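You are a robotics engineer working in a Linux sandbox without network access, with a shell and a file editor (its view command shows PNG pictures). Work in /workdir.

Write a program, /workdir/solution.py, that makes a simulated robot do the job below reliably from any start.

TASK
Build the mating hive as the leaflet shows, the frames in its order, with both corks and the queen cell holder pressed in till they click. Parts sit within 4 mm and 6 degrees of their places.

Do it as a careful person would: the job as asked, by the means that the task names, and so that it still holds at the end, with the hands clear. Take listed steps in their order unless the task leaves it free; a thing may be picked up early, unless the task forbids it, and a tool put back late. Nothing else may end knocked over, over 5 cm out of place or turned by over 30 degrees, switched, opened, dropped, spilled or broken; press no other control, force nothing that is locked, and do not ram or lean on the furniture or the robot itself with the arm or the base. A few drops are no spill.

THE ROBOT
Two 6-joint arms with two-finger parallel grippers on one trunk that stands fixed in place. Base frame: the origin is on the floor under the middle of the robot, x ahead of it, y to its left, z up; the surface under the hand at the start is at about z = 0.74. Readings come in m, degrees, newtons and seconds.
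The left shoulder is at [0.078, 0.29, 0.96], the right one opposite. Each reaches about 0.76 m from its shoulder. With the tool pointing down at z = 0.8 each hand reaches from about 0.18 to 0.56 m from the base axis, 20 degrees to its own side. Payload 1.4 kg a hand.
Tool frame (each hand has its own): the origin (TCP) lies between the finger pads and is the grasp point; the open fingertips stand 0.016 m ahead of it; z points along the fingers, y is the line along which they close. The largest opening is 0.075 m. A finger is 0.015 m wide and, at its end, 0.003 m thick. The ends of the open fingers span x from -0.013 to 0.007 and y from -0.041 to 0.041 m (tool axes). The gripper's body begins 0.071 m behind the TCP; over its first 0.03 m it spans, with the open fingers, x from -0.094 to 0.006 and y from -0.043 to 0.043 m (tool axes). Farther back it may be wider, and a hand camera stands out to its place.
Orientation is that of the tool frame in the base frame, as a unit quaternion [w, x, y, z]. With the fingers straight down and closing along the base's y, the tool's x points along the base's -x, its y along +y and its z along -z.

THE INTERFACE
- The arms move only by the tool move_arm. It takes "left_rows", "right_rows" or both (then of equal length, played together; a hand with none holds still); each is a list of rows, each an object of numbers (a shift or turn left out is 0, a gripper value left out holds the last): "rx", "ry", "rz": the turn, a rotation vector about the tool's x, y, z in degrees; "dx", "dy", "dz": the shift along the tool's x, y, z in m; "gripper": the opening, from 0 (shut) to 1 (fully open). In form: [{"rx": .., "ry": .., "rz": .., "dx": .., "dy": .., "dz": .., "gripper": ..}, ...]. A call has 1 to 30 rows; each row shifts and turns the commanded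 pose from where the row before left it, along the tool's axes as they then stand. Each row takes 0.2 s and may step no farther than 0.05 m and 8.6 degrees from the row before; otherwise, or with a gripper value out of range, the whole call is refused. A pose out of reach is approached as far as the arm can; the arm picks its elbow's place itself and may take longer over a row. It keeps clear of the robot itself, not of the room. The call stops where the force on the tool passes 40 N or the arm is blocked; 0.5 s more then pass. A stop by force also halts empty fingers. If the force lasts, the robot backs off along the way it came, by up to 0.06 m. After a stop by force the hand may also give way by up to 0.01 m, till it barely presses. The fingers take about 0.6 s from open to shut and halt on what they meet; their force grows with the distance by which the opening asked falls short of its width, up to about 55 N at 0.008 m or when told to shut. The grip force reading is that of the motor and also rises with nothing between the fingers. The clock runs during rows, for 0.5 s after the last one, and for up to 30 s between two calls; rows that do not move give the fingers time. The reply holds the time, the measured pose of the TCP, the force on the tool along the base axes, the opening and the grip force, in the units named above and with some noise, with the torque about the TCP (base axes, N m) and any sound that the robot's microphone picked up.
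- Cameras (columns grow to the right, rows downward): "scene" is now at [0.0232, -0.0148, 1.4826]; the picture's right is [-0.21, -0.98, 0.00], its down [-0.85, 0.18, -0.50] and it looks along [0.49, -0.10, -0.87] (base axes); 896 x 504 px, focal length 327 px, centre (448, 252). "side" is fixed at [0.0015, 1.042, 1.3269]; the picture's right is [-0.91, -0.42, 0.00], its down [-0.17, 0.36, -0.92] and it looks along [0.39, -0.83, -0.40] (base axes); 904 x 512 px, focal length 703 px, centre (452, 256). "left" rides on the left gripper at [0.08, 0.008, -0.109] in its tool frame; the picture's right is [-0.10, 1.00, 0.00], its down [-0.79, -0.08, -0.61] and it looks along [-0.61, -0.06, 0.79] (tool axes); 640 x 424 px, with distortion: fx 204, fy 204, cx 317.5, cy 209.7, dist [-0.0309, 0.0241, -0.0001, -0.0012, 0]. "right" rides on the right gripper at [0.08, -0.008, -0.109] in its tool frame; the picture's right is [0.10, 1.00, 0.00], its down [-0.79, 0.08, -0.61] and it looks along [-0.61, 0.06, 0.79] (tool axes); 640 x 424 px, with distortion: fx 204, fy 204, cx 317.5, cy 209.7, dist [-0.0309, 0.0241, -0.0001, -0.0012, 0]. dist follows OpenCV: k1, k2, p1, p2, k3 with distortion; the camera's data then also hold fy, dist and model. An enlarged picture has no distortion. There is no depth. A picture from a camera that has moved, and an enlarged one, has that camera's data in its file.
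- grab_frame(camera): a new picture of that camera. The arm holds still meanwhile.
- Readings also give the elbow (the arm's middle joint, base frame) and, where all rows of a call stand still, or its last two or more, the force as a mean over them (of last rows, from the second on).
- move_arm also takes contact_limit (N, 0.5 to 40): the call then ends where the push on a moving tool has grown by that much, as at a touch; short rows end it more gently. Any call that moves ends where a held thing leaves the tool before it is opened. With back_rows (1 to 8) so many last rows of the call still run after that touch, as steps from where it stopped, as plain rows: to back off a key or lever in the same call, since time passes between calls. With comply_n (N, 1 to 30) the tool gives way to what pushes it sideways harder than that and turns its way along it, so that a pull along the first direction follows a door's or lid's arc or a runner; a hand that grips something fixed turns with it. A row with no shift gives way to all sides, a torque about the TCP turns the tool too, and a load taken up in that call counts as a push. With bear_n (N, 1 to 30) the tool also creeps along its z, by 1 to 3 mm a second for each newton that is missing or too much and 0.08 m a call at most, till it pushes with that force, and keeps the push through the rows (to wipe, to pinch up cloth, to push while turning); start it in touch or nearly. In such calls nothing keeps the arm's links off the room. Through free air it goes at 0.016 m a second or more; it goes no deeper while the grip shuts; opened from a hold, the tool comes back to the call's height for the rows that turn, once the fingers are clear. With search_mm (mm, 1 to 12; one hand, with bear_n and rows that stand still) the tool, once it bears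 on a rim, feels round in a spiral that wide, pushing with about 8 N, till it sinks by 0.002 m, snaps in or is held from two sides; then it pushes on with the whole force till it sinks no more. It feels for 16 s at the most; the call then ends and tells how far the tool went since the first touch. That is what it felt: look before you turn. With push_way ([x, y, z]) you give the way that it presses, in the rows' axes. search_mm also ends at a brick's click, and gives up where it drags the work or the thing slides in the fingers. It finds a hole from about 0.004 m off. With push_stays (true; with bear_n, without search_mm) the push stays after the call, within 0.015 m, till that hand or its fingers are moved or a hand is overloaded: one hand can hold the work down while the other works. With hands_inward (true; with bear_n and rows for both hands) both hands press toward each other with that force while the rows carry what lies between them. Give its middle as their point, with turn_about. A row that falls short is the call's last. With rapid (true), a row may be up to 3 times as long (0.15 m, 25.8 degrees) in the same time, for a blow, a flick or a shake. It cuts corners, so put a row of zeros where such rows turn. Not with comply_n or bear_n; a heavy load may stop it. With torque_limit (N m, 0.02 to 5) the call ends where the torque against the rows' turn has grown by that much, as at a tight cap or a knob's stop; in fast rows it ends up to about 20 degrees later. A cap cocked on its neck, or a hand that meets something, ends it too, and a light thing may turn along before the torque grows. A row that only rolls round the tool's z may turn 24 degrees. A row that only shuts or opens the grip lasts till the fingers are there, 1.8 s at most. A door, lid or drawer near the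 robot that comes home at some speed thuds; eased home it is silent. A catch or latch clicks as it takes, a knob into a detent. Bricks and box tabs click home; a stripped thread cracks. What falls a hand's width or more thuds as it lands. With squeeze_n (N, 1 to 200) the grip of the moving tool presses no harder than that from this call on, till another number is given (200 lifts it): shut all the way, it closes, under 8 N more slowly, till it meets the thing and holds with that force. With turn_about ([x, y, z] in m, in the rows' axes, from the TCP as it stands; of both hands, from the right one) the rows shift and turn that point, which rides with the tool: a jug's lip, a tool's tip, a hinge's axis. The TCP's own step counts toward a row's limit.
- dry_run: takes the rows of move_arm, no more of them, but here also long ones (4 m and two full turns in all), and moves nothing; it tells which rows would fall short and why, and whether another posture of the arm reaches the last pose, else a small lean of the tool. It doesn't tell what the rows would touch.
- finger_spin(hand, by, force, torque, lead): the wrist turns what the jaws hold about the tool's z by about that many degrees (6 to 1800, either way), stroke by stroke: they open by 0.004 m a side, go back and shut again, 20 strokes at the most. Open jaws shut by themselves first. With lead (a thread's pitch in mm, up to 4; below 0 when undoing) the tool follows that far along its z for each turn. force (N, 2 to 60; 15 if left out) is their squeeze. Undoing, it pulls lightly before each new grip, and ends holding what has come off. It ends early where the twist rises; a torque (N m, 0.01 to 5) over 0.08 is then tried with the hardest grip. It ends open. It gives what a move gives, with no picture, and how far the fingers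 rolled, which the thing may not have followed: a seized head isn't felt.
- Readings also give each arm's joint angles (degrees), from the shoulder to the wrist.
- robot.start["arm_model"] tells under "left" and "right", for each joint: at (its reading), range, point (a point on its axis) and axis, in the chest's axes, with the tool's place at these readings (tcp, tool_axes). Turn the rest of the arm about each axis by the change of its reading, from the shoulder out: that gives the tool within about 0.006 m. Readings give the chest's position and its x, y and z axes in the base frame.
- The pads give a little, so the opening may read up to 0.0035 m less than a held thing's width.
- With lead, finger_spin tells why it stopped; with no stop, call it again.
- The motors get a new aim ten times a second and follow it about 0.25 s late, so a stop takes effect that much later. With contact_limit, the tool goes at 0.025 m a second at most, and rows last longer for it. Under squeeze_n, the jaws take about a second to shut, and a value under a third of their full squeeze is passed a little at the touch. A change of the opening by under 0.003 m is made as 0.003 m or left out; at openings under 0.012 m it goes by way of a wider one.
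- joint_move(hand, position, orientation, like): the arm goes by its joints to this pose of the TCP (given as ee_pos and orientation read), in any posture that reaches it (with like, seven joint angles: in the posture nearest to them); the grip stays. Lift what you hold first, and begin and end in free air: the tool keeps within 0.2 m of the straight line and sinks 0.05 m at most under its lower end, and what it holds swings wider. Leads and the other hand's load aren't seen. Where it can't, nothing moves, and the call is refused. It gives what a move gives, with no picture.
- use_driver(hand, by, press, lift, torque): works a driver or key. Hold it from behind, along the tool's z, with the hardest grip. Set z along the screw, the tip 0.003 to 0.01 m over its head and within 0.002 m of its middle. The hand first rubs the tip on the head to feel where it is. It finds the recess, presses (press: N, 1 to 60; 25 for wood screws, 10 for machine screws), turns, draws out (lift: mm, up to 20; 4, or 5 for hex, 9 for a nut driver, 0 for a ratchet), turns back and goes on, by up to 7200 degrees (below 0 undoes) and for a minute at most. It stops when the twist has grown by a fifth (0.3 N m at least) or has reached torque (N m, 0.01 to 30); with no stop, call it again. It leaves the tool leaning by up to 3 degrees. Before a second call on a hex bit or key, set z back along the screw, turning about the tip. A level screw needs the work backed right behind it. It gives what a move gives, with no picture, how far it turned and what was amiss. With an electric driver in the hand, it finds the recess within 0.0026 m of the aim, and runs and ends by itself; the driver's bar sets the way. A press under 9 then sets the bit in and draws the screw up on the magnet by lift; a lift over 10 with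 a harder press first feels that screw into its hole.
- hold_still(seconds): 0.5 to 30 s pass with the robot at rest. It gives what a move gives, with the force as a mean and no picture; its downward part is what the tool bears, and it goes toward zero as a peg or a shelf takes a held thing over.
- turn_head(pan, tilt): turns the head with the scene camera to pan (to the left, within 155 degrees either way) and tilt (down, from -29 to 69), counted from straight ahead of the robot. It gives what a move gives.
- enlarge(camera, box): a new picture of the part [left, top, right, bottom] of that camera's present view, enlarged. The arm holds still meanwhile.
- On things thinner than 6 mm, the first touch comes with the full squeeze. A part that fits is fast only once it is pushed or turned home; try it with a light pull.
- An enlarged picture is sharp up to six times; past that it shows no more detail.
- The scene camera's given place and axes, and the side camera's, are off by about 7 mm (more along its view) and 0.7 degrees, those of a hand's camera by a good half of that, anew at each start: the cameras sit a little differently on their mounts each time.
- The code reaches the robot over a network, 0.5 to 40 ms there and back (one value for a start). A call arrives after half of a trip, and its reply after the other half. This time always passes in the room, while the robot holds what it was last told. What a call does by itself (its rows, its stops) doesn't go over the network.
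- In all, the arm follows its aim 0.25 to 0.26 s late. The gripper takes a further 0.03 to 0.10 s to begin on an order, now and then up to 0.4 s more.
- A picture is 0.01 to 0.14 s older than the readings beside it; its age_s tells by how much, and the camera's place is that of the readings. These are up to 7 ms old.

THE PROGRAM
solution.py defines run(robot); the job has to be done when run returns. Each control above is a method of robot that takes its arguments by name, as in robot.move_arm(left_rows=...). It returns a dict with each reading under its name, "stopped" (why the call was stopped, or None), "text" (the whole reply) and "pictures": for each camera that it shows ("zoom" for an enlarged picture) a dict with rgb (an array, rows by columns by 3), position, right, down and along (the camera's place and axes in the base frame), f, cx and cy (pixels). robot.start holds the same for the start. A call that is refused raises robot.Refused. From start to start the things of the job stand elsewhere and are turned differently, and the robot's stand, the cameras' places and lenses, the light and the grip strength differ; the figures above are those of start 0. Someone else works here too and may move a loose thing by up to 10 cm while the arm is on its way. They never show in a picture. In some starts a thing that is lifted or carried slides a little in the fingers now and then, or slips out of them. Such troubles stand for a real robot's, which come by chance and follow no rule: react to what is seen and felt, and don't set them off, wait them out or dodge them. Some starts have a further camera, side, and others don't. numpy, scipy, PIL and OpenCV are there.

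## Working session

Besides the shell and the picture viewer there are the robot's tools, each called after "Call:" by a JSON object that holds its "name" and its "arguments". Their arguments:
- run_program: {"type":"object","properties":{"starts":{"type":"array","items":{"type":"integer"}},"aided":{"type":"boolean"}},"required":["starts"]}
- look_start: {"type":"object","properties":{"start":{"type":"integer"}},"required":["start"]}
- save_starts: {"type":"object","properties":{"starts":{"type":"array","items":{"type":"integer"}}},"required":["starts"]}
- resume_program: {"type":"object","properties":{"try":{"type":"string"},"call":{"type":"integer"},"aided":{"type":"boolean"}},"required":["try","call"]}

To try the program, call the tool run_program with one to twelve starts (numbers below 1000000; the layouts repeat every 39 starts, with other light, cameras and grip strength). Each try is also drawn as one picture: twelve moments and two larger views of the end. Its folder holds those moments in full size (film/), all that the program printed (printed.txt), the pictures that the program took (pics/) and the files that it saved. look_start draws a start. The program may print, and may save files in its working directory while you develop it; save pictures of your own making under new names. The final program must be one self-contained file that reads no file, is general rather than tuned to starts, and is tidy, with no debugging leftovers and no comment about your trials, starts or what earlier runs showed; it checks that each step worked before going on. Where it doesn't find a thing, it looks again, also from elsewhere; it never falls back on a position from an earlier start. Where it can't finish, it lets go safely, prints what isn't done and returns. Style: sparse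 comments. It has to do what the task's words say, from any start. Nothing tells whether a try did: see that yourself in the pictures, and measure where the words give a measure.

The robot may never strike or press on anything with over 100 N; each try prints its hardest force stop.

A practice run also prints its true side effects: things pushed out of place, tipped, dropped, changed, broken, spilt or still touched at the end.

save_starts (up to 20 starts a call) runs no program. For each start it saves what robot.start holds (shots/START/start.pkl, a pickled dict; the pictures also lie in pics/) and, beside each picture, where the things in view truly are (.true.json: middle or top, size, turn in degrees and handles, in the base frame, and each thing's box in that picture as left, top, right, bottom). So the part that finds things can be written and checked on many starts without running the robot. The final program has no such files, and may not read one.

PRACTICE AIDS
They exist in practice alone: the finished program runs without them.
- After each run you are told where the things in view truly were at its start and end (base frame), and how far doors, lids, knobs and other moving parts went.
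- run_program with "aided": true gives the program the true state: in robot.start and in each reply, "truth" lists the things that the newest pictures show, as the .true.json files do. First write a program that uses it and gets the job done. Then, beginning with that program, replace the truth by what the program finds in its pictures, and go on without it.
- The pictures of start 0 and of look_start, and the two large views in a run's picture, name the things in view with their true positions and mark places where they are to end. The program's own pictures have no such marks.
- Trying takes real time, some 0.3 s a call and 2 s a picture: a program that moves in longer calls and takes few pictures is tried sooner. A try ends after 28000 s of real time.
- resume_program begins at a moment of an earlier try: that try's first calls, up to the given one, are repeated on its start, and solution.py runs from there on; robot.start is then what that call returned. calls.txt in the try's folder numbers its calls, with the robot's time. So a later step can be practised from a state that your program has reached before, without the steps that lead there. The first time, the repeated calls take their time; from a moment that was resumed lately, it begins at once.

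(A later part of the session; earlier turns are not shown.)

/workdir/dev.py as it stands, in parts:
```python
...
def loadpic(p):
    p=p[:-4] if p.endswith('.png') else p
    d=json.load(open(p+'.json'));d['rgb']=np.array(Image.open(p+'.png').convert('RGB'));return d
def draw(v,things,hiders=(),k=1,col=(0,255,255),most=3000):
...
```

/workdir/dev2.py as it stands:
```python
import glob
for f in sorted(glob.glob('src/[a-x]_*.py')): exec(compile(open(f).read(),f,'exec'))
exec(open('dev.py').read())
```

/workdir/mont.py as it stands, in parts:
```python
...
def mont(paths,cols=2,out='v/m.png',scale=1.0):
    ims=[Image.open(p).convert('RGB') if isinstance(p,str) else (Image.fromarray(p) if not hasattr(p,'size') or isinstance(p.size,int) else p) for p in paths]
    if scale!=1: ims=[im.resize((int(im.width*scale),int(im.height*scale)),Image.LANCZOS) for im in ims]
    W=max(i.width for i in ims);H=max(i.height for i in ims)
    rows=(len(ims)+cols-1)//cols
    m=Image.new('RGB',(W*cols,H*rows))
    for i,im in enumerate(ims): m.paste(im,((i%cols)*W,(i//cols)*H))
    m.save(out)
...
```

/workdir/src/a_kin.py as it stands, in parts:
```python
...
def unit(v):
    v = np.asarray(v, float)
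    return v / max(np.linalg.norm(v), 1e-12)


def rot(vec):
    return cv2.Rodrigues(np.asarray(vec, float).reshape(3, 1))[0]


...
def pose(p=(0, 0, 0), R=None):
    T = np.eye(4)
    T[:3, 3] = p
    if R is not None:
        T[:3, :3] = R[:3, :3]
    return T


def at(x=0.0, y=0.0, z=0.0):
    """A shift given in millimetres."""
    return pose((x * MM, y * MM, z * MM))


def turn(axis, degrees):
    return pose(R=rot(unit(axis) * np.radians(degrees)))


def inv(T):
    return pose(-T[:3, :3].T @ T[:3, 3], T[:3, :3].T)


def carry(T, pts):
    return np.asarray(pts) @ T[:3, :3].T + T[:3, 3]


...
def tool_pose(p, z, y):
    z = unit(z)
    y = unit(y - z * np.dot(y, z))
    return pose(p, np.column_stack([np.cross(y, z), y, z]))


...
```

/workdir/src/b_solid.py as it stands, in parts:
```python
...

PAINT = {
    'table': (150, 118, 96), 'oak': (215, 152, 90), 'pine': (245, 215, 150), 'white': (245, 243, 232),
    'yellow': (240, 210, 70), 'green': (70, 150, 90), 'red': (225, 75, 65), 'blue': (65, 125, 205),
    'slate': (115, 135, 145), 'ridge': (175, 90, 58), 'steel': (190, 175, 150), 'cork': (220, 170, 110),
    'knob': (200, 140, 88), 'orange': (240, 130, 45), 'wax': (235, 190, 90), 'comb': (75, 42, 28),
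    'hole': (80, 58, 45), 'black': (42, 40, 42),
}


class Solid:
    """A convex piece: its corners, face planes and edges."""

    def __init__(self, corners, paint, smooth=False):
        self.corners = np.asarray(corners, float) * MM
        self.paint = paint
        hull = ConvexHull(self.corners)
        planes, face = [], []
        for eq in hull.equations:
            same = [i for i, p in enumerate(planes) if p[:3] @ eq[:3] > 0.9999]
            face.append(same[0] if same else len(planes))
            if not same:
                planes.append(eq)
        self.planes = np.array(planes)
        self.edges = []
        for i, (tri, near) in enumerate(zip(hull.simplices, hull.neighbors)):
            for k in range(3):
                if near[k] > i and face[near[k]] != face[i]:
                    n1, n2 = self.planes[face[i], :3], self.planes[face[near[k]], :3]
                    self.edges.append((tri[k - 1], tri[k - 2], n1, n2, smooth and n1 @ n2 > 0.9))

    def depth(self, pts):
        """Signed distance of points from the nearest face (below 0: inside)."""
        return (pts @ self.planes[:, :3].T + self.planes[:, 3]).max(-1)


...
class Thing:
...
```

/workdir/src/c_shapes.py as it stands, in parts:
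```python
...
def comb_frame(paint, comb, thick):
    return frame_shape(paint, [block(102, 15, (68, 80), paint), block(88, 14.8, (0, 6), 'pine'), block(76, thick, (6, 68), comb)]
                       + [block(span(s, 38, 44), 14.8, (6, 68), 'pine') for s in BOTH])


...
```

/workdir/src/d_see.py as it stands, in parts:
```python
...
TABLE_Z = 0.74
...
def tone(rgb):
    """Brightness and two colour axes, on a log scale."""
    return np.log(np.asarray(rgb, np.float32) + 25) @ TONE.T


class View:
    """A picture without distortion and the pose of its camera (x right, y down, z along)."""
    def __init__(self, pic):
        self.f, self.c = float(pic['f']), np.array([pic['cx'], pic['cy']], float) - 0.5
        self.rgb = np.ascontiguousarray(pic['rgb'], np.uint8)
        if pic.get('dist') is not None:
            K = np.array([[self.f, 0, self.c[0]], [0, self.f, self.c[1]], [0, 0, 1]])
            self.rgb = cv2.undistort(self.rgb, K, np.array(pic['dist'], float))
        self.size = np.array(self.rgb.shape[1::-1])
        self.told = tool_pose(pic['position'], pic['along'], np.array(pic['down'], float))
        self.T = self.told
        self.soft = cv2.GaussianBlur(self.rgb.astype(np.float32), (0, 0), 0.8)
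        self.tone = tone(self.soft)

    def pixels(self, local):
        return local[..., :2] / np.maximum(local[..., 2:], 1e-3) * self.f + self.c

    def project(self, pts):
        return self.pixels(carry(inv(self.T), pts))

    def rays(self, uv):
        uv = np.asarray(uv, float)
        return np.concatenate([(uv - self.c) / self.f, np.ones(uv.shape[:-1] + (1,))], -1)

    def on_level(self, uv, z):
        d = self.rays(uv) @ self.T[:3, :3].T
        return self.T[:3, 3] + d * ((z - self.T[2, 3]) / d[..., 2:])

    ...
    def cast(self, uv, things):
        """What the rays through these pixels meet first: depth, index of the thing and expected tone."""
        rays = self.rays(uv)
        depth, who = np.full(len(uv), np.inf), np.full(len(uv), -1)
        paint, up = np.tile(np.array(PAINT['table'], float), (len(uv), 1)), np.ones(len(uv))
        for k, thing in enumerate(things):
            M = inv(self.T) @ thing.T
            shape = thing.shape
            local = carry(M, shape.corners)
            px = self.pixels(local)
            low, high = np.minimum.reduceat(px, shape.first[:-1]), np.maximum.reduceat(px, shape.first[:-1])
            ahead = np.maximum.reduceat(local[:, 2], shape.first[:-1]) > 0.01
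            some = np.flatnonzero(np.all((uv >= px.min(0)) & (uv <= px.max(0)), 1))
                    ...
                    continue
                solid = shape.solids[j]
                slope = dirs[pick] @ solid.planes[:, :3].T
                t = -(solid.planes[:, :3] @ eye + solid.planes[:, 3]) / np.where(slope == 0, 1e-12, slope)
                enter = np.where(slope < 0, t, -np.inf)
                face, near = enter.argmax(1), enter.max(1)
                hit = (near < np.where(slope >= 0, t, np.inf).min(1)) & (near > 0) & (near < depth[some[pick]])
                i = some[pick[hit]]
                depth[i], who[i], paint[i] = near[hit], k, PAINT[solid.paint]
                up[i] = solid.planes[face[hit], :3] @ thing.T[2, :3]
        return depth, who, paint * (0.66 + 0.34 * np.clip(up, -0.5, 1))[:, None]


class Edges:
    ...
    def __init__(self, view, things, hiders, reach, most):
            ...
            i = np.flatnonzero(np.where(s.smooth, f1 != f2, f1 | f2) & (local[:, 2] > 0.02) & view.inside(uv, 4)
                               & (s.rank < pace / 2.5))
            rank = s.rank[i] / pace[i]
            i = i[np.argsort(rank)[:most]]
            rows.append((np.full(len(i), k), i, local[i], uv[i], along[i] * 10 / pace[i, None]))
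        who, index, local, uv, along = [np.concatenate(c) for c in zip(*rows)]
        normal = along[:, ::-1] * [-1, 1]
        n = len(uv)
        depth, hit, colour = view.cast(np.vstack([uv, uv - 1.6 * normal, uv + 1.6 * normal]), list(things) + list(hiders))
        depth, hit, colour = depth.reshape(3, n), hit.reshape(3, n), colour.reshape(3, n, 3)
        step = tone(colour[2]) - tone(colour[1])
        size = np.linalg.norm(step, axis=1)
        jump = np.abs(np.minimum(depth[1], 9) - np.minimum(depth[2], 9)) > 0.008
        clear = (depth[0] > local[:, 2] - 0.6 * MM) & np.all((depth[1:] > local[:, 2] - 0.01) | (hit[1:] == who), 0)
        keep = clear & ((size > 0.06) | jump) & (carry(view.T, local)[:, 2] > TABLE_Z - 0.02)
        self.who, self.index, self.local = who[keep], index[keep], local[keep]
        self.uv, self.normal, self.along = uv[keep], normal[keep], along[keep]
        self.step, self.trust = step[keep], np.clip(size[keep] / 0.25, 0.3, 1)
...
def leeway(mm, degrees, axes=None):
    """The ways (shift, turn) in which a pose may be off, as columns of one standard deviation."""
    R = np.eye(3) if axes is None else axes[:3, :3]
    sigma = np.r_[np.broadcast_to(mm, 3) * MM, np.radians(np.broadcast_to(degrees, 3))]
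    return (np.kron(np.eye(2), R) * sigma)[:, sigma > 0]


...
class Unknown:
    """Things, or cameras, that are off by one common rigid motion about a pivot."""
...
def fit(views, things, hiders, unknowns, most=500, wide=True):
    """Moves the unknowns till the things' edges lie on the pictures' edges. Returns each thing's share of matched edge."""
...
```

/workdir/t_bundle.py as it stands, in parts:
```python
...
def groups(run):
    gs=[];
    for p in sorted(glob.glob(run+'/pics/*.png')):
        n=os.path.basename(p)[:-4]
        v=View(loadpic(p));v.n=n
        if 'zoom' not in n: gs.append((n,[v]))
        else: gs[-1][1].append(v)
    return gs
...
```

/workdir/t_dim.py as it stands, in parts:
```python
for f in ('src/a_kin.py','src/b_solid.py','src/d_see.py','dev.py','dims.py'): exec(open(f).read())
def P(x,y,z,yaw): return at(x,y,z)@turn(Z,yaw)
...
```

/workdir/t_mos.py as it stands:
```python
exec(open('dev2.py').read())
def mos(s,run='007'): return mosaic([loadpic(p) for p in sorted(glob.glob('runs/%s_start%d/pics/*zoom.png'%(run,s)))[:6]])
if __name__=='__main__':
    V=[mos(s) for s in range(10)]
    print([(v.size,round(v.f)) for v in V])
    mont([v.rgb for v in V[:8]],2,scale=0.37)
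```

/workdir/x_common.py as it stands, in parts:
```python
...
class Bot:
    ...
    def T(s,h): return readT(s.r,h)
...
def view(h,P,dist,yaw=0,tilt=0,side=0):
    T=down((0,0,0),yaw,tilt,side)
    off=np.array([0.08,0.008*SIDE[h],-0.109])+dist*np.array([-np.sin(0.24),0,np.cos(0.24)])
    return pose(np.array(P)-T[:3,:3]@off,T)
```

View /workdir/v/m.png

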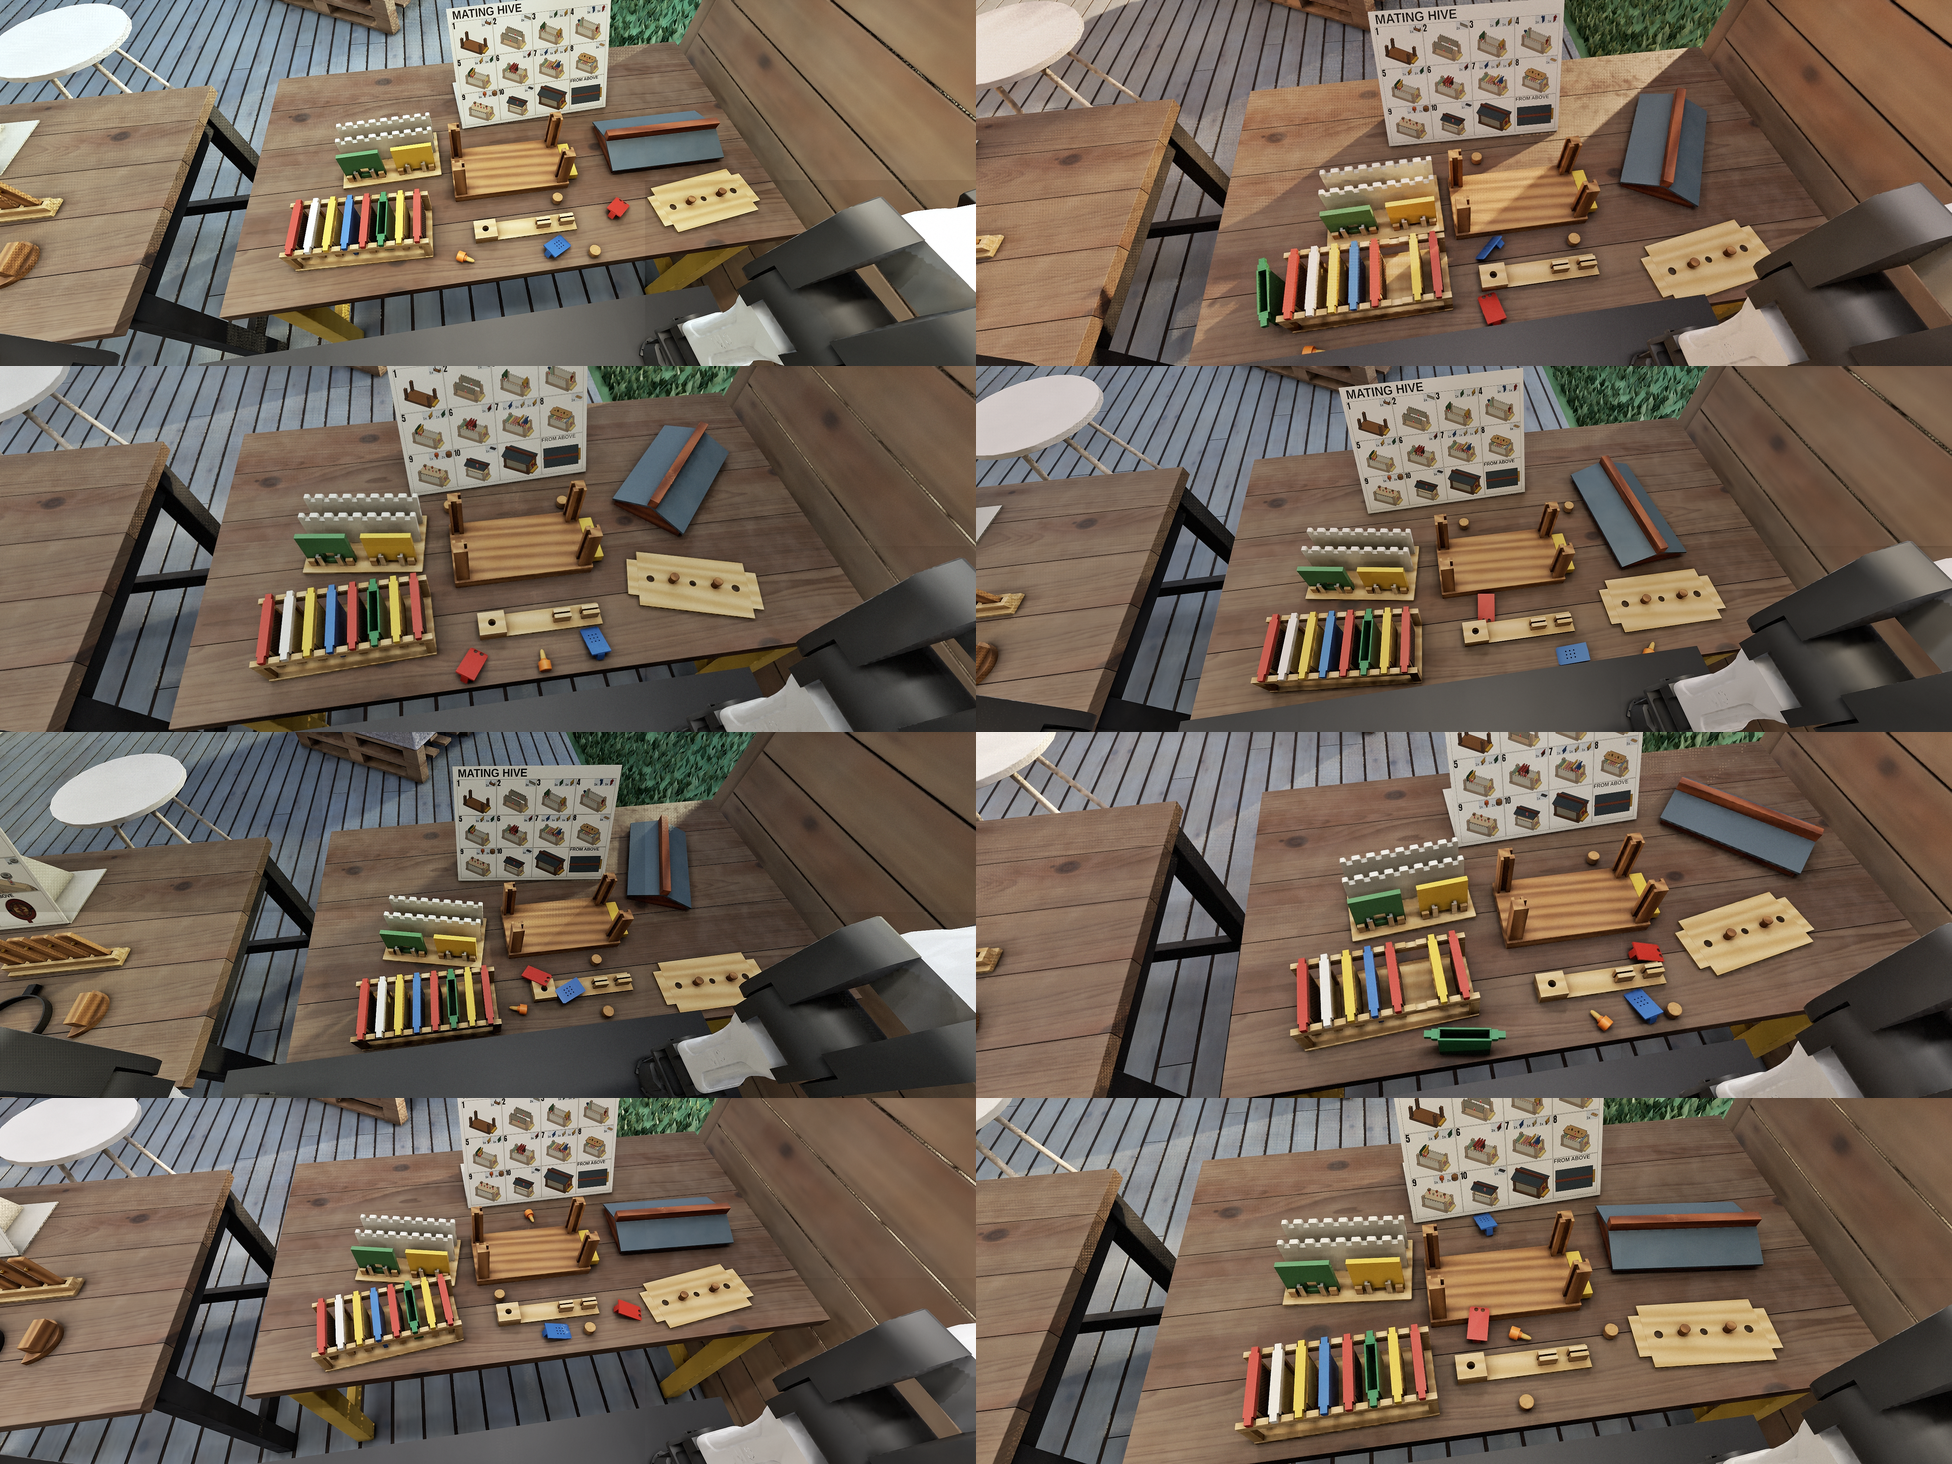

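```bash
cd /workdir && python3 - <<'E'
s=open('src/d_see.py').read()
s=s.replace('''"""What the rays through these pixels meet first: depth, index of the thing and expected tone."""''','''"""What the rays through these pixels meet first: depth, index of the thing, index of the paint, and shade."""''')
s=s.replace("paint, up = np.tile(np.array(PAINT['table'], float), (len(uv), 1)), np.ones(len(uv))","paint, up = np.zeros(len(uv), int), np.ones(len(uv))")
s=s.replace("near[hit], k, PAINT[solid.paint]","near[hit], k, solid.paint")
s=s.replace("return depth, who, paint * (0.66 + 0.34 * np.clip(up, -0.5, 1))[:, None]","return depth, who, paint, 0.66 + 0.34 * np.clip(up, -0.5, 1)")
s=s.replace('''depth, hit, colour = view.cast(np.vstack([uv, uv - 1.6 * normal, uv + 1.6 * normal]), list(things) + list(hiders))
        depth, hit, colour = depth.reshape(3, n), hit.reshape(3, n), colour.reshape(3, n, 3)''','''probes = np.vstack([uv, uv - 1.6 * normal, uv + 1.6 * normal])
        depth, hit, paint, shade = [a.reshape(3, n) for a in view.cast(probes, list(things) + list(hiders))]
        colour = PAINT_RGB[paint] * shade[..., None]''')
open('src/d_see.py','w').write(s)
s=open('src/b_solid.py').read()
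s=s.replace("self.paint = paint\n","self.paint = list(PAINT).index(paint)\n").replace("(42, 40, 42),\n}\n","(42, 40, 42),\n}\nPAINT_RGB = np.array(list(PAINT.values()), float)\n")
open('src/b_solid.py','w').write(s)
E
cat > t_col.py <<'E'
exec(open('t_mos.py').read().split('if __name__')[0])
NAME={'frame feeder':'feeder','dark comb frame':'dark frame','wax sheet frame':'wax frame','dummy board':'dummy','hive roof':'roof'}
def truth(s):
    d=json.load(open('shots/%d/pics/000_scene.true.json'%s))['things'];out=[]
    for t in d:
        n=NAME.get(t['name'],t['name'])
        if 'slide' in n: continue
        sh=SHAPES[n];yaw=t['yaw']
        if 'frame' in n or n in('dummy',): yaw+=90
        if n=='feeder' and t['centre'][2]>0.785: yaw+=90
        elif n=='feeder': yaw+=90
        out.append(Thing(n,sh,pose(t['centre'])@turn(Z,yaw)@pose(-sh.centre)))
    return out
HIVE={0:(541,-143,-90),}
if __name__=='__main__':
  st={}
  for s in range(10):
    v=mos(s);T=truth(s)
    u=Unknown([v],v.T[:3,3],leeway(7,0.7));sh=fit([v],T,[],[u],most=200)
    print(s,u.ways@u.x*[1e3,1e3,1e3,57,57,57],np.round([x[0] for x in sh.values()],1))
    uv=np.stack(np.meshgrid(np.arange(0,2640,4.),np.arange(0,990,4.)),-1).reshape(-1,2)
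    d,who,paint,shade=v.cast(uv,T);t=v.tone[uv[:,1].astype(int),uv[:,0].astype(int)]
    p=v.on_level(uv,0.74);m=(who<0)&(p[:,0]>0.3)&(p[:,0]<0.7)&(np.abs(p[:,1]+0.15)<0.55)
    tb=np.median(t[m],0);st.setdefault(('table',0),[]).append(tb)
    for k,n in enumerate(PAINT):
        for j,mm in enumerate((shade>0.9,shade<0.8)):
            m=(paint==k)&mm&(who>=0)
            if m.sum()>20: st.setdefault((n,j),[]).append(np.median(t[m],0)-tb)
  for k,a in st.items():
    a=np.array(a);print(k,a.mean(0),a.std(0),'model',tone(np.array(PAINT[k[0]])*(1,0.66)[k[1]])-tone(PAINT['table'])*(k[0]!='table'))
E
python3 t_col.py 2>&1 | tail -40
```

```text
0 [-0.78 -2.93  6.43 -0.08 -0.04 -0.41] [0.9 0.9 0.7 0.7 0.9 0.8 0.7 0.8 0.7 0.7 0.8 0.9 0.8 0.7]
1 [ 2.87 -9.7  -5.3   0.14  0.03 -0.11] [0.8 0.8 0.6 0.6 0.8 0.4 0.8 0.7 0.6 0.5 0.7 0.8 0.8 0.9]
2 [-1.27  0.66  4.41 -0.17  0.24  0.12] [0.9 0.9 0.7 0.7 0.8 0.8 0.7 0.7 0.7 0.6 0.8 0.8 0.9 0.9]
3 [ 1.    4.42 -5.85  0.44  0.65  0.01] [0.9 0.9 0.6 0.7 0.9 0.8 0.6 0.8 0.8 0.7 0.9 0.9 0.9 0.7]
4 [-5.84  3.62 -1.07  0.06 -0.17  0.93] [0.8 0.8 0.6 0.7 0.8 0.6 0.8 0.9 0.7 0.6 0.8 0.8 0.6 0.8]
5 [-1.28  2.75 -4.4  -0.05 -0.34 -0.96] [0.9 0.9 0.7 0.7 0.8 0.6 0.7 0.8 0.7 0.6 0.8 0.8 0.8 0.9]
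6 [ 4.21  4.5  11.87 -0.38 -0.65  0.11] [0.9 0.9 0.7 0.7 0.8 0.6 0.6 0.8 0.7 0.5 0.8 0.8 0.8 0.7]
7 [-3.48  1.36  1.55 -0.04 -0.5   0.39] [0.9 0.9 0.7 0.7 0.7 0.7 0.5 0.7 0.8 0.7 0.7 0.8 0.8 0.8]
8 [ 0.05 -0.48  5.28  0.06 -0.03 -0.55] [0.8 0.8 0.7 0.7 0.8 0.9 0.6 0.8 0.8 0.7 0.9 0.7 0.9 0.7]
9 [  3.42  -0.37 -11.7   -0.04   0.79  -0.23] [0.9 0.8 0.7 0.8 0.7 0.7 0.6 0.8 0.7 0.5 0.8 0.9 0.8 0.8]
('table', 0) [3.57 0.19 0.21] [0.09 0.02 0.02] model [3.73 0.2  0.21]
('pine', 0) [ 0.35 -0.07  0.06] [0.04 0.01 0.02] model [ 0.33 -0.08  0.09]
('pine', 1) [-0.21  0.03  0.14] [0.06 0.02 0.03] model [ 0.06 -0.09  0.07]
('white', 0) [ 0.58 -0.18 -0.18] [0.06 0.01 0.02] model [ 0.45 -0.19 -0.18]
('white', 1) [ 0.1  -0.11 -0.04] [0.06 0.01 0.03] model [ 0.18 -0.19 -0.18]
('yellow', 0) [ 0.4  -0.11  0.28] [0.05 0.02 0.06] model [ 0.17 -0.08  0.56]
('yellow', 1) [-0.1   0.08  0.64] [0.05 0.02 0.02] model [-0.09 -0.09  0.5 ]
('green', 0) [ 0.16 -0.53 -0.12] [0.04 0.04 0.02] model [-0.11 -0.81 -0.12]
('green', 1) [-0.42 -0.48  0.02] [0.06 0.04 0.03] model [-0.35 -0.76 -0.13]
('red', 0) [0.19 0.42 0.13] [0.04 0.03 0.02] model [-0.07  0.71  0.24]
('red', 1) [-0.26  0.53  0.22] [0.14 0.04 0.04] model [-0.31  0.64  0.2 ]
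('blue', 0) [ 0.29 -0.51 -0.54] [0.04 0.02 0.03] model [ 0.01 -0.71 -0.76]
('blue', 1) [-0.51 -0.15 -0.29] [0.09 0.04 0.06] model [-0.24 -0.66 -0.72]
('slate', 0) [ 0.03 -0.3  -0.3 ] [0.04 0.01 0.01] model [ 0.06 -0.34 -0.32]
('slate', 1) [-0.5  -0.23 -0.24] [0.08 0.01 0.01] model [-0.19 -0.32 -0.31]
('ridge', 0) [0.01 0.23 0.16] [0.03 0.01 0.01] model [-0.12  0.35  0.27]
('ridge', 1) [-0.66  0.28  0.17] [0.09 0.03 0.04] model [-0.35  0.31  0.22]
('steel', 1) [-0.    0.01  0.13] [0.03 0.01 0.01] model [-0.04 -0.13 -0.09]
('knob', 0) [0.06 0.11 0.2 ] [0.04 0.01 0.01] model [0.08 0.11 0.21]
('knob', 1) [-0.5   0.21  0.29] [0.06 0.01 0.02] model [-0.17  0.09  0.18]
('wax', 1) [-0.45  0.02  0.21] [0.03 0.02 0.03] model [-0.07 -0.02  0.32]
('comb', 0) [-0.35  0.25  0.14] [0.07 0.05 0.03] model [-0.54  0.2   0.13]
('comb', 1) [-0.78  0.04  0.03] [0.1  0.05 0.07] model [-0.72  0.14  0.08]
('hole', 0) [-0.41  0.01  0.07] [0.05 0.01 0.02] model [-0.4   0.03  0.02]
('steel', 0) [ 0.22 -0.16 -0.13] [0.04 0.03 0.02] model [ 0.23 -0.13 -0.08]
('wax', 0) [-0.02  0.05  0.34] [0.06 0.01 0.02] model [ 0.19 -0.01  0.36]
```

```bash
cd /workdir && python3 - <<'E'
import re
s=open('src/b_solid.py').read()
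a=s.index('PAINT = {');b=s.index('class Solid')
s=s[:a]+'''# Brightness, red and yellow of each paint against the table top: facing up, and facing sideways.
PAINT = {
    'table': (0, 0, 0, 0, 0, 0), 'oak': (.15, .08, .25, -.45, .2, .3), 'pine': (.35, -.07, .06, -.2, .03, .14),
    'white': (.58, -.18, -.18, .1, -.11, -.04), 'yellow': (.4, -.11, .28, -.1, .08, .64),
    'green': (.16, -.53, -.12, -.42, -.48, .02), 'red': (.19, .42, .13, -.26, .53, .22),
    'blue': (.29, -.51, -.54, -.45, -.35, -.45), 'slate': (.03, -.3, -.3, -.5, -.23, -.24),
    'ridge': (.01, .23, .16, -.66, .28, .17), 'steel': (.22, -.16, -.13, 0, .01, .13), 'cork': (.15, .05, .2, -.35, .15, .25),
    'knob': (.06, .11, .2, -.5, .21, .29), 'orange': (.2, .25, .35, -.1, .4, .5), 'wax': (0, .05, .34, -.45, .02, .21),
    'comb': (-.35, .25, .14, -.78, .04, .03), 'hole': (-.41, .01, .07, -.41, .01, .07), 'black': (-.6, -.19, -.2, -.7, -.17, -.18),
    'any': (.3, 0, 0, -.2, 0, 0),
}
PAINTS = list(PAINT)
TONES = np.array(list(PAINT.values())).reshape(-1, 2, 3)


'''+s[b:]
s=s.replace("list(PAINT).index(paint)","PAINTS.index(paint)")
open('src/b_solid.py','w').write(s)
s=open('src/d_see.py').read()
s=s.replace("index of the paint, and shade.","index of the paint, expected tone.")
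s=s.replace("return depth, who, paint, 0.66 + 0.34 * np.clip(up, -0.5, 1)","up = np.clip(up, -0.3, 1)[:, None]\n        return depth, who, paint, TONES[paint, 0] * up + TONES[paint, 1] * (1 - up)")
s=s.replace('''depth, hit, paint, shade = [a.reshape(3, n) for a in view.cast(probes, list(things) + list(hiders))]
        colour = PAINT_RGB[paint] * shade[..., None]
        step = tone(colour[2]) - tone(colour[1])''','''depth, hit, _, colour = view.cast(probes, list(things) + list(hiders))
        depth, hit, step = depth.reshape(3, n), hit.reshape(3, n), colour[2 * n:] - colour[n:2 * n]''')
s=s.replace("        self.tone = tone(self.soft)\n","")
open('src/d_see.py','w').write(s)
E
cat > src/e_find.py <<'E'


# ---------------------------------------------------------------- finding things

REGION = np.array([[0.1, -0.95], [0.85, 0.5]])


def in_region(p):
    return np.all((p[..., :2] > REGION[0]) & (p[..., :2] < REGION[1]), -1)


class Colours:
    """How much more each pixel of a shrunken view looks like each paint than like the table."""

    def __init__(self, view, known):
        self.view = view
        self.step = max(1, int(view.f / 400), int(view.f * 0.0015 / (view.T[2, 3] - TABLE_Z)))
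        w, h = view.size // self.step
        self.tone = tone(cv2.resize(view.rgb[:h * self.step, :w * self.step], (w, h), interpolation=cv2.INTER_AREA))
        self.uv = (np.stack(np.meshgrid(np.arange(w), np.arange(h)), -1) + 0.5) * self.step - 0.5
        self.ground = view.on_level(self.uv, TABLE_Z)
        self.open = (view.rays(self.uv) @ view.T[2, :3] < -0.1) & (view.rgb[::self.step, ::self.step].max(2)[:h, :w] > 0)
        self.cover(known)
        near = self.open & in_region(self.ground) & (np.linalg.norm(self.tone[..., 1:] - (0.19, 0.21), axis=2) < 0.12)
        self.tone -= np.median(self.tone[near], 0) if near.sum() > 50 else np.array([3.57, 0.19, 0.21], np.float32)
        self.maps = {}

    def cover(self, things):
        mask = np.ones(self.open.shape, np.uint8)
        for thing in things:
            local = carry(inv(self.view.T) @ thing.T, thing.shape.corners)
            px = (self.view.pixels(local) + 0.5) / self.step - 0.5
            for a, b in zip(thing.shape.first, thing.shape.first[1:]):
                if local[a:b, 2].max() > 0.01:
                    cv2.fillConvexPoly(mask, cv2.convexHull(np.round(px[a:b].clip(-2e4, 2e4)).astype(np.int32)), 0)
        self.open &= mask > 0

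    def like(self, paint):
        if paint not in self.maps:
            if PAINTS[paint] == 'any':
                like = np.max([self.like(PAINTS.index(p)) for p in ('red', 'yellow', 'green', 'blue', 'white')], 0)
            else:
                top, flank = TONES[paint].astype(np.float32)
                scale = 1 / np.array([0.22] + [0.05 + 0.13 * np.linalg.norm(top[1:])] * 2, np.float32)
                d, way = (self.tone - top) * scale, (flank - top) * scale
                s = np.clip(d @ way / (way @ way + 1e-6), -0.4, 1.2)
                like = 1 / (1 + np.sum((d - s[..., None] * way) ** 2, 2) / 2) ** 2
            self.maps[paint] = like
        return self.maps[paint]

    def odds(self, paint):
        like = self.like(paint)
        return np.where(self.open, 1.5 * like / (like + self.like(0) + 0.15) - 0.5, 0)

    def index(self, pts):
        h, w = self.open.shape
        px = ((self.view.project(pts) + 0.5) / self.step).astype(np.int32)
        return px[..., 1].clip(0, h - 1) * w + px[..., 0].clip(0, w - 1)


def turned_about_z(pts, angle):
    c, s = np.cos(angle)[..., None], np.sin(angle)[..., None]
    return np.stack([c * pts[..., 0] - s * pts[..., 1], s * pts[..., 0] + c * pts[..., 1], pts[..., 2] + 0 * c], -1)


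def templates(view, group, rng, turns, count=110):
    """For each turn of a group to the line of sight: points on what is seen of it, their paints, and points just outside."""
    corners = np.vstack([carry(t.T, t.shape.corners) for t in group])
    middle = view.on_level(view.c, TABLE_Z) if view.T[2, 2] < -0.5 else np.r_[view.T[:2, 3] + 0.2 * view.T[:2, 2], TABLE_Z]
    sight = np.arctan2(*(middle - view.T[:3, 3])[1::-1])
    points, paints = [], []
    for k in range(turns):
        T = pose(middle, rot(Z * (sight + 2 * np.pi * k / turns)))
        px = view.project(carry(T, corners))
        pace = np.sqrt(np.prod(np.ptp(px, axis=0)) / 700)
        grid = np.stack(np.meshgrid(*[np.arange(a - 2 * pace, b + 2 * pace, pace) for a, b in zip(px.min(0), px.max(0))]), -1)
        uv = grid.reshape(-1, 2) + rng.uniform(-0.3, 0.3, (grid.size // 2, 2)) * pace
        depth, who, paint, _ = view.cast(uv, [Thing('', t.shape, T @ t.T) for t in group])
        seen = (who >= 0).reshape(grid.shape[:2])
        rim = np.flatnonzero(ndimage.binary_dilation(seen, iterations=2) & ~seen)
        on = np.flatnonzero(seen)
        weight = np.bincount(paint[on])[paint[on]] ** -0.5
        on, rim = rng.choice(on, count, p=weight / weight.sum()), rng.choice(rim, count // 2)
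        points.append(carry(inv(T), np.vstack([carry(view.T, view.rays(uv[on]) * depth[on, None]), view.on_level(uv[rim], TABLE_Z)])))
        paints.append(paint[on])
    return np.array(points), np.array(paints)


def propose(colours, group, within=None, most=4, turns=16):
    """The places on the table (score, pose) where a group of things, given about the origin, fits the colours best."""
    rng = np.random.default_rng(2)
    view = colours.view
    points, paints = templates(view, group, rng, turns)
    used, paints = np.unique(paints, return_inverse=True)
    paints = paints.reshape(turns, -1)
    odds = np.array([colours.odds(p).ravel() for p in used], np.float32)
    main = np.bincount(paints.ravel()).argmax()
    count, size = paints.shape[1], np.ptp(points[..., :2])

    def judge(x):
        k = np.round((x[:, 2] - np.arctan2(x[:, 1] - view.T[1, 3], x[:, 0] - view.T[0, 3])) * turns / (2 * np.pi)).astype(int) % turns
        i = colours.index(turned_about_z(points[k], x[:, 2]) + np.c_[x[:, :2], np.full(len(x), TABLE_Z)][:, None])
        allowed = in_region(x) & (within is None or np.linalg.norm(x[:, :2] - within[0][:2], axis=1) < within[1])
        return np.where(allowed, odds[paints[k], i[:, :count]].mean(1) - 0.6 * odds[main, i[:, count:]].clip(0).mean(1), -1)

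    weight = odds[main].clip(0).astype(float) ** 2 * in_region(colours.ground).ravel() + 1e-12
    if within is not None:
        weight *= np.linalg.norm(colours.ground[..., :2] - within[0][:2], axis=2).ravel() < within[1] + size
    blob = cv2.blur(weight.reshape(colours.open.shape), (31, 31)).ravel()
    weight = weight / (blob.clip(0) + 0.1) + 1e-15
    n = 6000
    uv = colours.uv.reshape(-1, 2)[rng.choice(len(weight), n, p=weight / weight.sum())]
    k, j = np.array(np.nonzero(paints == main))[:, rng.integers(np.sum(paints == main), size=n)]
    p = view.on_level(uv, TABLE_Z + points[k, j, 2:])
    yaw = np.arctan2(p[:, 1] - view.T[1, 3], p[:, 0] - view.T[0, 3]) + (k + rng.uniform(-0.5, 0.5, n)) * 2 * np.pi / turns
    x = np.c_[p[:, :2] - turned_about_z(points[k, j][:, None], yaw)[:, 0, :2], yaw]
    for keep, spread in ((60, 0.1), (40, 0.06), (24, 0.035), (12, 0.02), (8, 0.012), (most, 0)):
        score, best = judge(x), []
        free = score.copy()
        for _ in range(keep):
            best.append(free.argmax())
            d = x - x[best[-1]]
            free[(np.hypot(d[:, 0], d[:, 1]) < 0.25 * size) & (np.cos(d[:, 2]) > 0.8)] = -9
        x = x[best]
        if spread:
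            x = np.vstack([x, np.repeat(x, 40, 0) + rng.standard_normal((40 * keep, 3)) * spread * (size, size, 3)])
    return [(s, pose((a, b, TABLE_Z), rot(Z * c))) for s, (a, b, c) in zip(score[best], x)]


def lying(shape, up):
    """A shape's pose on the ground at the origin with one of its own directions upward."""
    up = unit(up)
    R = tool_pose((0, 0, 0), up, Y if abs(up[1]) < 0.9 else Z).T
    middle = carry(R, shape.centre)
    return pose((-middle[0], -middle[1], -carry(R, shape.corners)[:, 2].min()), R)


def compound(fixture, parts):
    return [Thing(fixture, SHAPES[fixture], np.eye(4))] + [Thing('', shape, T) for shape, T in parts]


def find(colours, groups, hiders, within=None, slack=(4, 4, 0, 0, 0, 4), turns=16):
    """The best of some groups in the view, fitted to its edges: (merit, things), or None."""
    guesses = sorted(((s, k, T) for k, g in enumerate(groups) for s, T in propose(colours, g, within, turns=turns)), key=lambda g: -g[0])
    best = None
    for score, k, T in guesses[:3 + len(groups)]:
        if score < max(0.1, 0.6 * guesses[0][0]):
            break
        things = [Thing(t.name, t.shape, T @ t.T) for t in groups[k]]
        reach = max(1.0, things[0].shape.radius / 0.08)
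        ways = leeway(np.multiply(slack[:3], reach), slack[3:])
        shares = np.array(list(fit([colours.view], things, hiders, [Unknown(things, things[0].centre, ways)], 150).values()))
        merit = shares[:, 0] @ shares[:, 1] / (shares[:, 1].sum() + 8) + 0.5 * score
        if best is None or merit > best[0]:
            best = merit, things, score
    return best
E
cat > t_find.py <<'E'
exec(open('t_col.py').read().split('\nif __name__')[0])
BAR=comb_frame('any','hole',12)
RACK_SLOTS=[at(0,36*k-126,12) for k in range(8)]
def one(n,*ups): return [[Thing(n,SHAPES[n],lying(SHAPES[n],u) if u is not None else np.eye(4))] for u in ups or [None]]
ims=[]
for s in map(int,sys.argv[1:]):
    v=mos(s);t0=time.time();c=Colours(v,[]);known=[];line='%d: '%s
    G=[('leaflet',one('leaflet')),('roof',one('roof')),('crown',one('crown board')),
      ('stand',[compound('stand',[(SHAPES['side wall'],at(0,50,8)),(SHAPES['side wall'],at(0,98,8)),(SHAPES['entrance wall'],at(62,0,8)),(SHAPES['vent wall'],at(-62,0,8))])]),
      ('rack',[compound('rack',[(BAR,T) for T in RACK_SLOTS])]),('hive',one('hive')),('tray',one('tray')),
      ('es',one('entrance slide',(0,1,.4),(0,-1,0),(1,0,0.0),(-1,0,0))),('vs',one('vent slide',(0,1,.4),(0,-1,0),(1,0,0),(-1,0,0))),('holder',one('holder',(1,0,0.2),(0,0,-1))),('cork',one('cork')),('cork',one('cork'))]
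    for n,g in G:
        small=n in('es','vs','holder')
        r=find(c,g,known,slack=(4,4,3,6,6,6) if small else (4,4,2,0,0,3))
        if r: known+=r[1];c.cover(r[1]);line+='%s %.2f/%.2f '%(n,r[0]-0.5*r[2],r[2])
        else: line+=n+' NONE '
    print(line,'%.0fs'%(time.time()-t0),flush=True)
    ims.append(draw(v,known,most=500)[:,600:2250])
mont(ims,2,scale=0.6)
E
python3 t_find.py 0 1 2 4
```

```text
0: leaflet 0.21/0.49 roof 0.67/0.66 crown 0.86/0.61 stand 0.89/0.49 rack 0.64/0.27 hive 0.81/0.50 tray 0.92/0.43 es NONE vs 0.88/0.32 holder 0.52/0.29 cork 0.76/0.59 cork 0.79/0.56  4s
1: leaflet 0.21/0.44 roof 0.86/0.72 crown 0.73/0.55 stand 0.74/0.29 rack 0.55/0.33 hive 0.79/0.54 tray 0.49/0.40 es 0.35/0.10 vs 0.38/0.35 holder 0.34/0.26 cork 0.73/0.67 cork 0.69/0.54  4s
2: leaflet 0.14/0.52 roof 0.89/0.71 crown 0.88/0.62 stand 0.83/0.55 rack 0.62/0.39 hive 0.82/0.57 tray 0.92/0.46 es 0.51/0.19 vs 0.80/0.44 holder 0.71/0.35 cork 0.63/0.60 cork 0.62/0.26  4s
4: leaflet 0.36/0.49 roof 0.75/0.61 crown 0.69/0.40 stand 0.78/0.51 rack 0.57/0.27 hive 0.75/0.62 tray 0.23/0.14 es NONE vs 0.78/0.66 holder 0.64/0.49 cork 0.75/0.63 cork 0.77/0.60  4s
```

View /workdir/v/m.png

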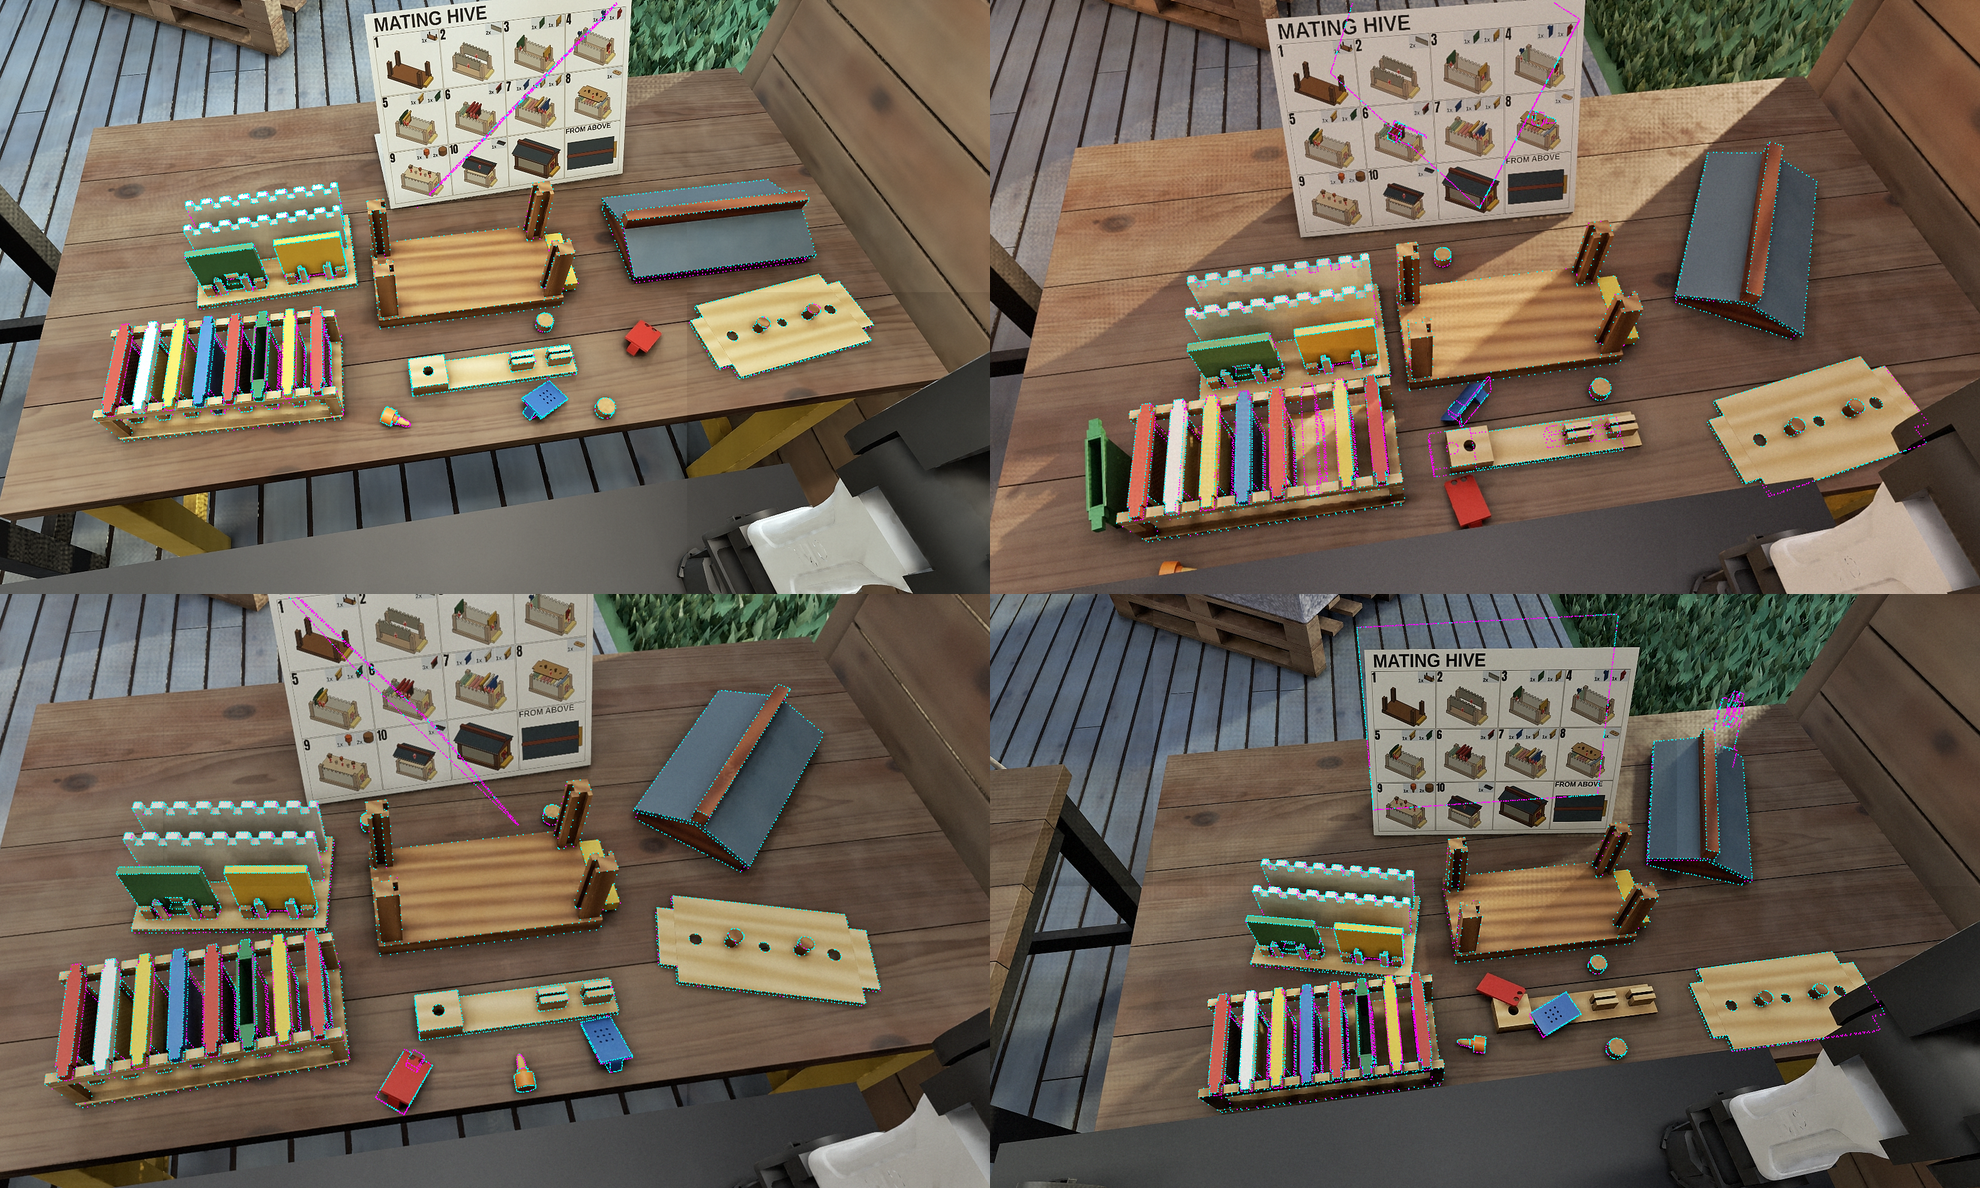

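```bash
cd /workdir && cat > t_col2.py <<'E'
exec(open('t_find.py').read().split('ims=[]')[0])
st={}
for s in (0,2,5,7):
    v=mos(s);c=Colours(v,[]);T=[]
    for n,g in (('hive',one('hive')),('tray',one('tray')),('vs',one('vent slide',(0,1,.4))),('holder',one('holder',(1,0,0.2))),('cork',one('cork')),('crown',one('crown board'))):
        r=find(c,g,T,slack=(4,4,3,6,6,6));T+=r[1];c.cover(r[1])
    tr=[t for t in json.load(open('shots/%d/pics/000_scene.true.json'%s))['things'] if t['name']=='entrance slide'][0]
    i=c.index(np.array([tr['centre']])+[0,0,0.006]);print('es',c.tone.reshape(-1,3)[i],tr['tilt'])
    h=T[0].T;i=c.index(carry(h,[[x,0.22,0.12] for x in np.linspace(-.1,.1,50)]));print('paper',np.percentile(c.tone.reshape(-1,3)[i],[50,80],axis=0).ravel())
    uv=c.uv.reshape(-1,2);d,who,paint,tn=v.cast(uv,T);t=c.tone.reshape(-1,3)
    for k,th in enumerate(T):
      for p in np.unique(paint[who==k]):
        up=(tn[:,0]-TONES[p,1,0])/(TONES[p,0,0]-TONES[p,1,0]+1e-9)
        for j,mm in enumerate((up>0.7,up<0.3)):
            m=(paint==p)&mm&(who==k)
            if m.sum()>5: st.setdefault((th.name,PAINTS[p],j),[]).append(np.median(t[m],0))
for k,a in st.items(): print(k,np.mean(a,0),np.std(a,0))
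v=View(loadpic('runs/006_start4/pics/009_zoom'))
mont([v.rgb[360:504,410:690],View(loadpic('runs/006_start7/pics/009_zoom')).rgb[250:394,280:560],View(loadpic('runs/006_start9/pics/009_zoom')).rgb[190:334,600:880],View(loadpic('runs/006_start9/pics/009_zoom')).rgb[320:464,180:460]],2,scale=3)
E
python3 t_col2.py
```

```text
es [[-0.04  0.76  0.28]] 68
paper [ 0.27 -0.13 -0.08  0.45 -0.06  0.01]
es [[0.06 0.68 0.21]] 68
paper [ 0.44 -0.14 -0.13  0.45 -0.05  0.03]
es [[-0.07  0.83  0.34]] 68
paper [ 0.43 -0.16 -0.14  0.44 -0.15 -0.13]
es [[0.22 0.43 0.11]] 98
paper [ 0.43 -0.14 -0.13  0.45 -0.06  0.  ]
('hive', 'oak', 0) [0.19 0.07 0.18] [0.01 0.02 0.01]
('hive', 'oak', 1) [-0.46  0.21  0.29] [0.01 0.01 0.01]
('hive', 'yellow', 0) [ 0.29 -0.07  0.38] [0.01 0.01 0.04]
('hive', 'yellow', 1) [-0.36  0.11  0.59] [0.04 0.01 0.01]
('tray', 'pine', 0) [ 0.4  -0.07  0.05] [0.01 0.02 0.03]
('tray', 'pine', 1) [-0.28  0.09  0.21] [0.02 0.01 0.01]
('tray', 'hole', 1) [-0.59  0.07  0.16] [0.03 0.02 0.02]
('vent slide', 'blue', 0) [-0.01 -0.54 -0.62] [0.22 0.07 0.05]
('vent slide', 'blue', 1) [-0.45 -0.35 -0.51] [0.24 0.11 0.1 ]
('holder', 'orange', 0) [0.25 0.14 0.38] [0.02 0.04 0.05]
('holder', 'orange', 1) [-0.35  0.41  0.48] [0.14 0.05 0.12]
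('holder', 'wax', 0) [ 0.36 -0.05  0.22] [0.01 0.02 0.02]
('cork', 'cork', 0) [0.3  0.   0.15] [0.01 0.02 0.02]
('cork', 'cork', 1) [-0.45  0.14  0.23] [0.15 0.01 0.03]
('crown board', 'pine', 0) [ 0.36 -0.06  0.07] [0.02 0.01 0.01]
('crown board', 'pine', 1) [-0.35  0.06  0.18] [0.03 0.01 0.01]
('crown board', 'knob', 0) [0.07 0.12 0.21] [0.02 0.01 0.01]
('crown board', 'knob', 1) [-0.52  0.22  0.31] [0.05 0.02 0.02]
('crown board', 'hole', 1) [-0.43  0.03  0.1 ] [0.05 0.01 0.02]
('holder', 'wax', 1) [0.05 0.06 0.3 ] [0. 0. 0.]
```

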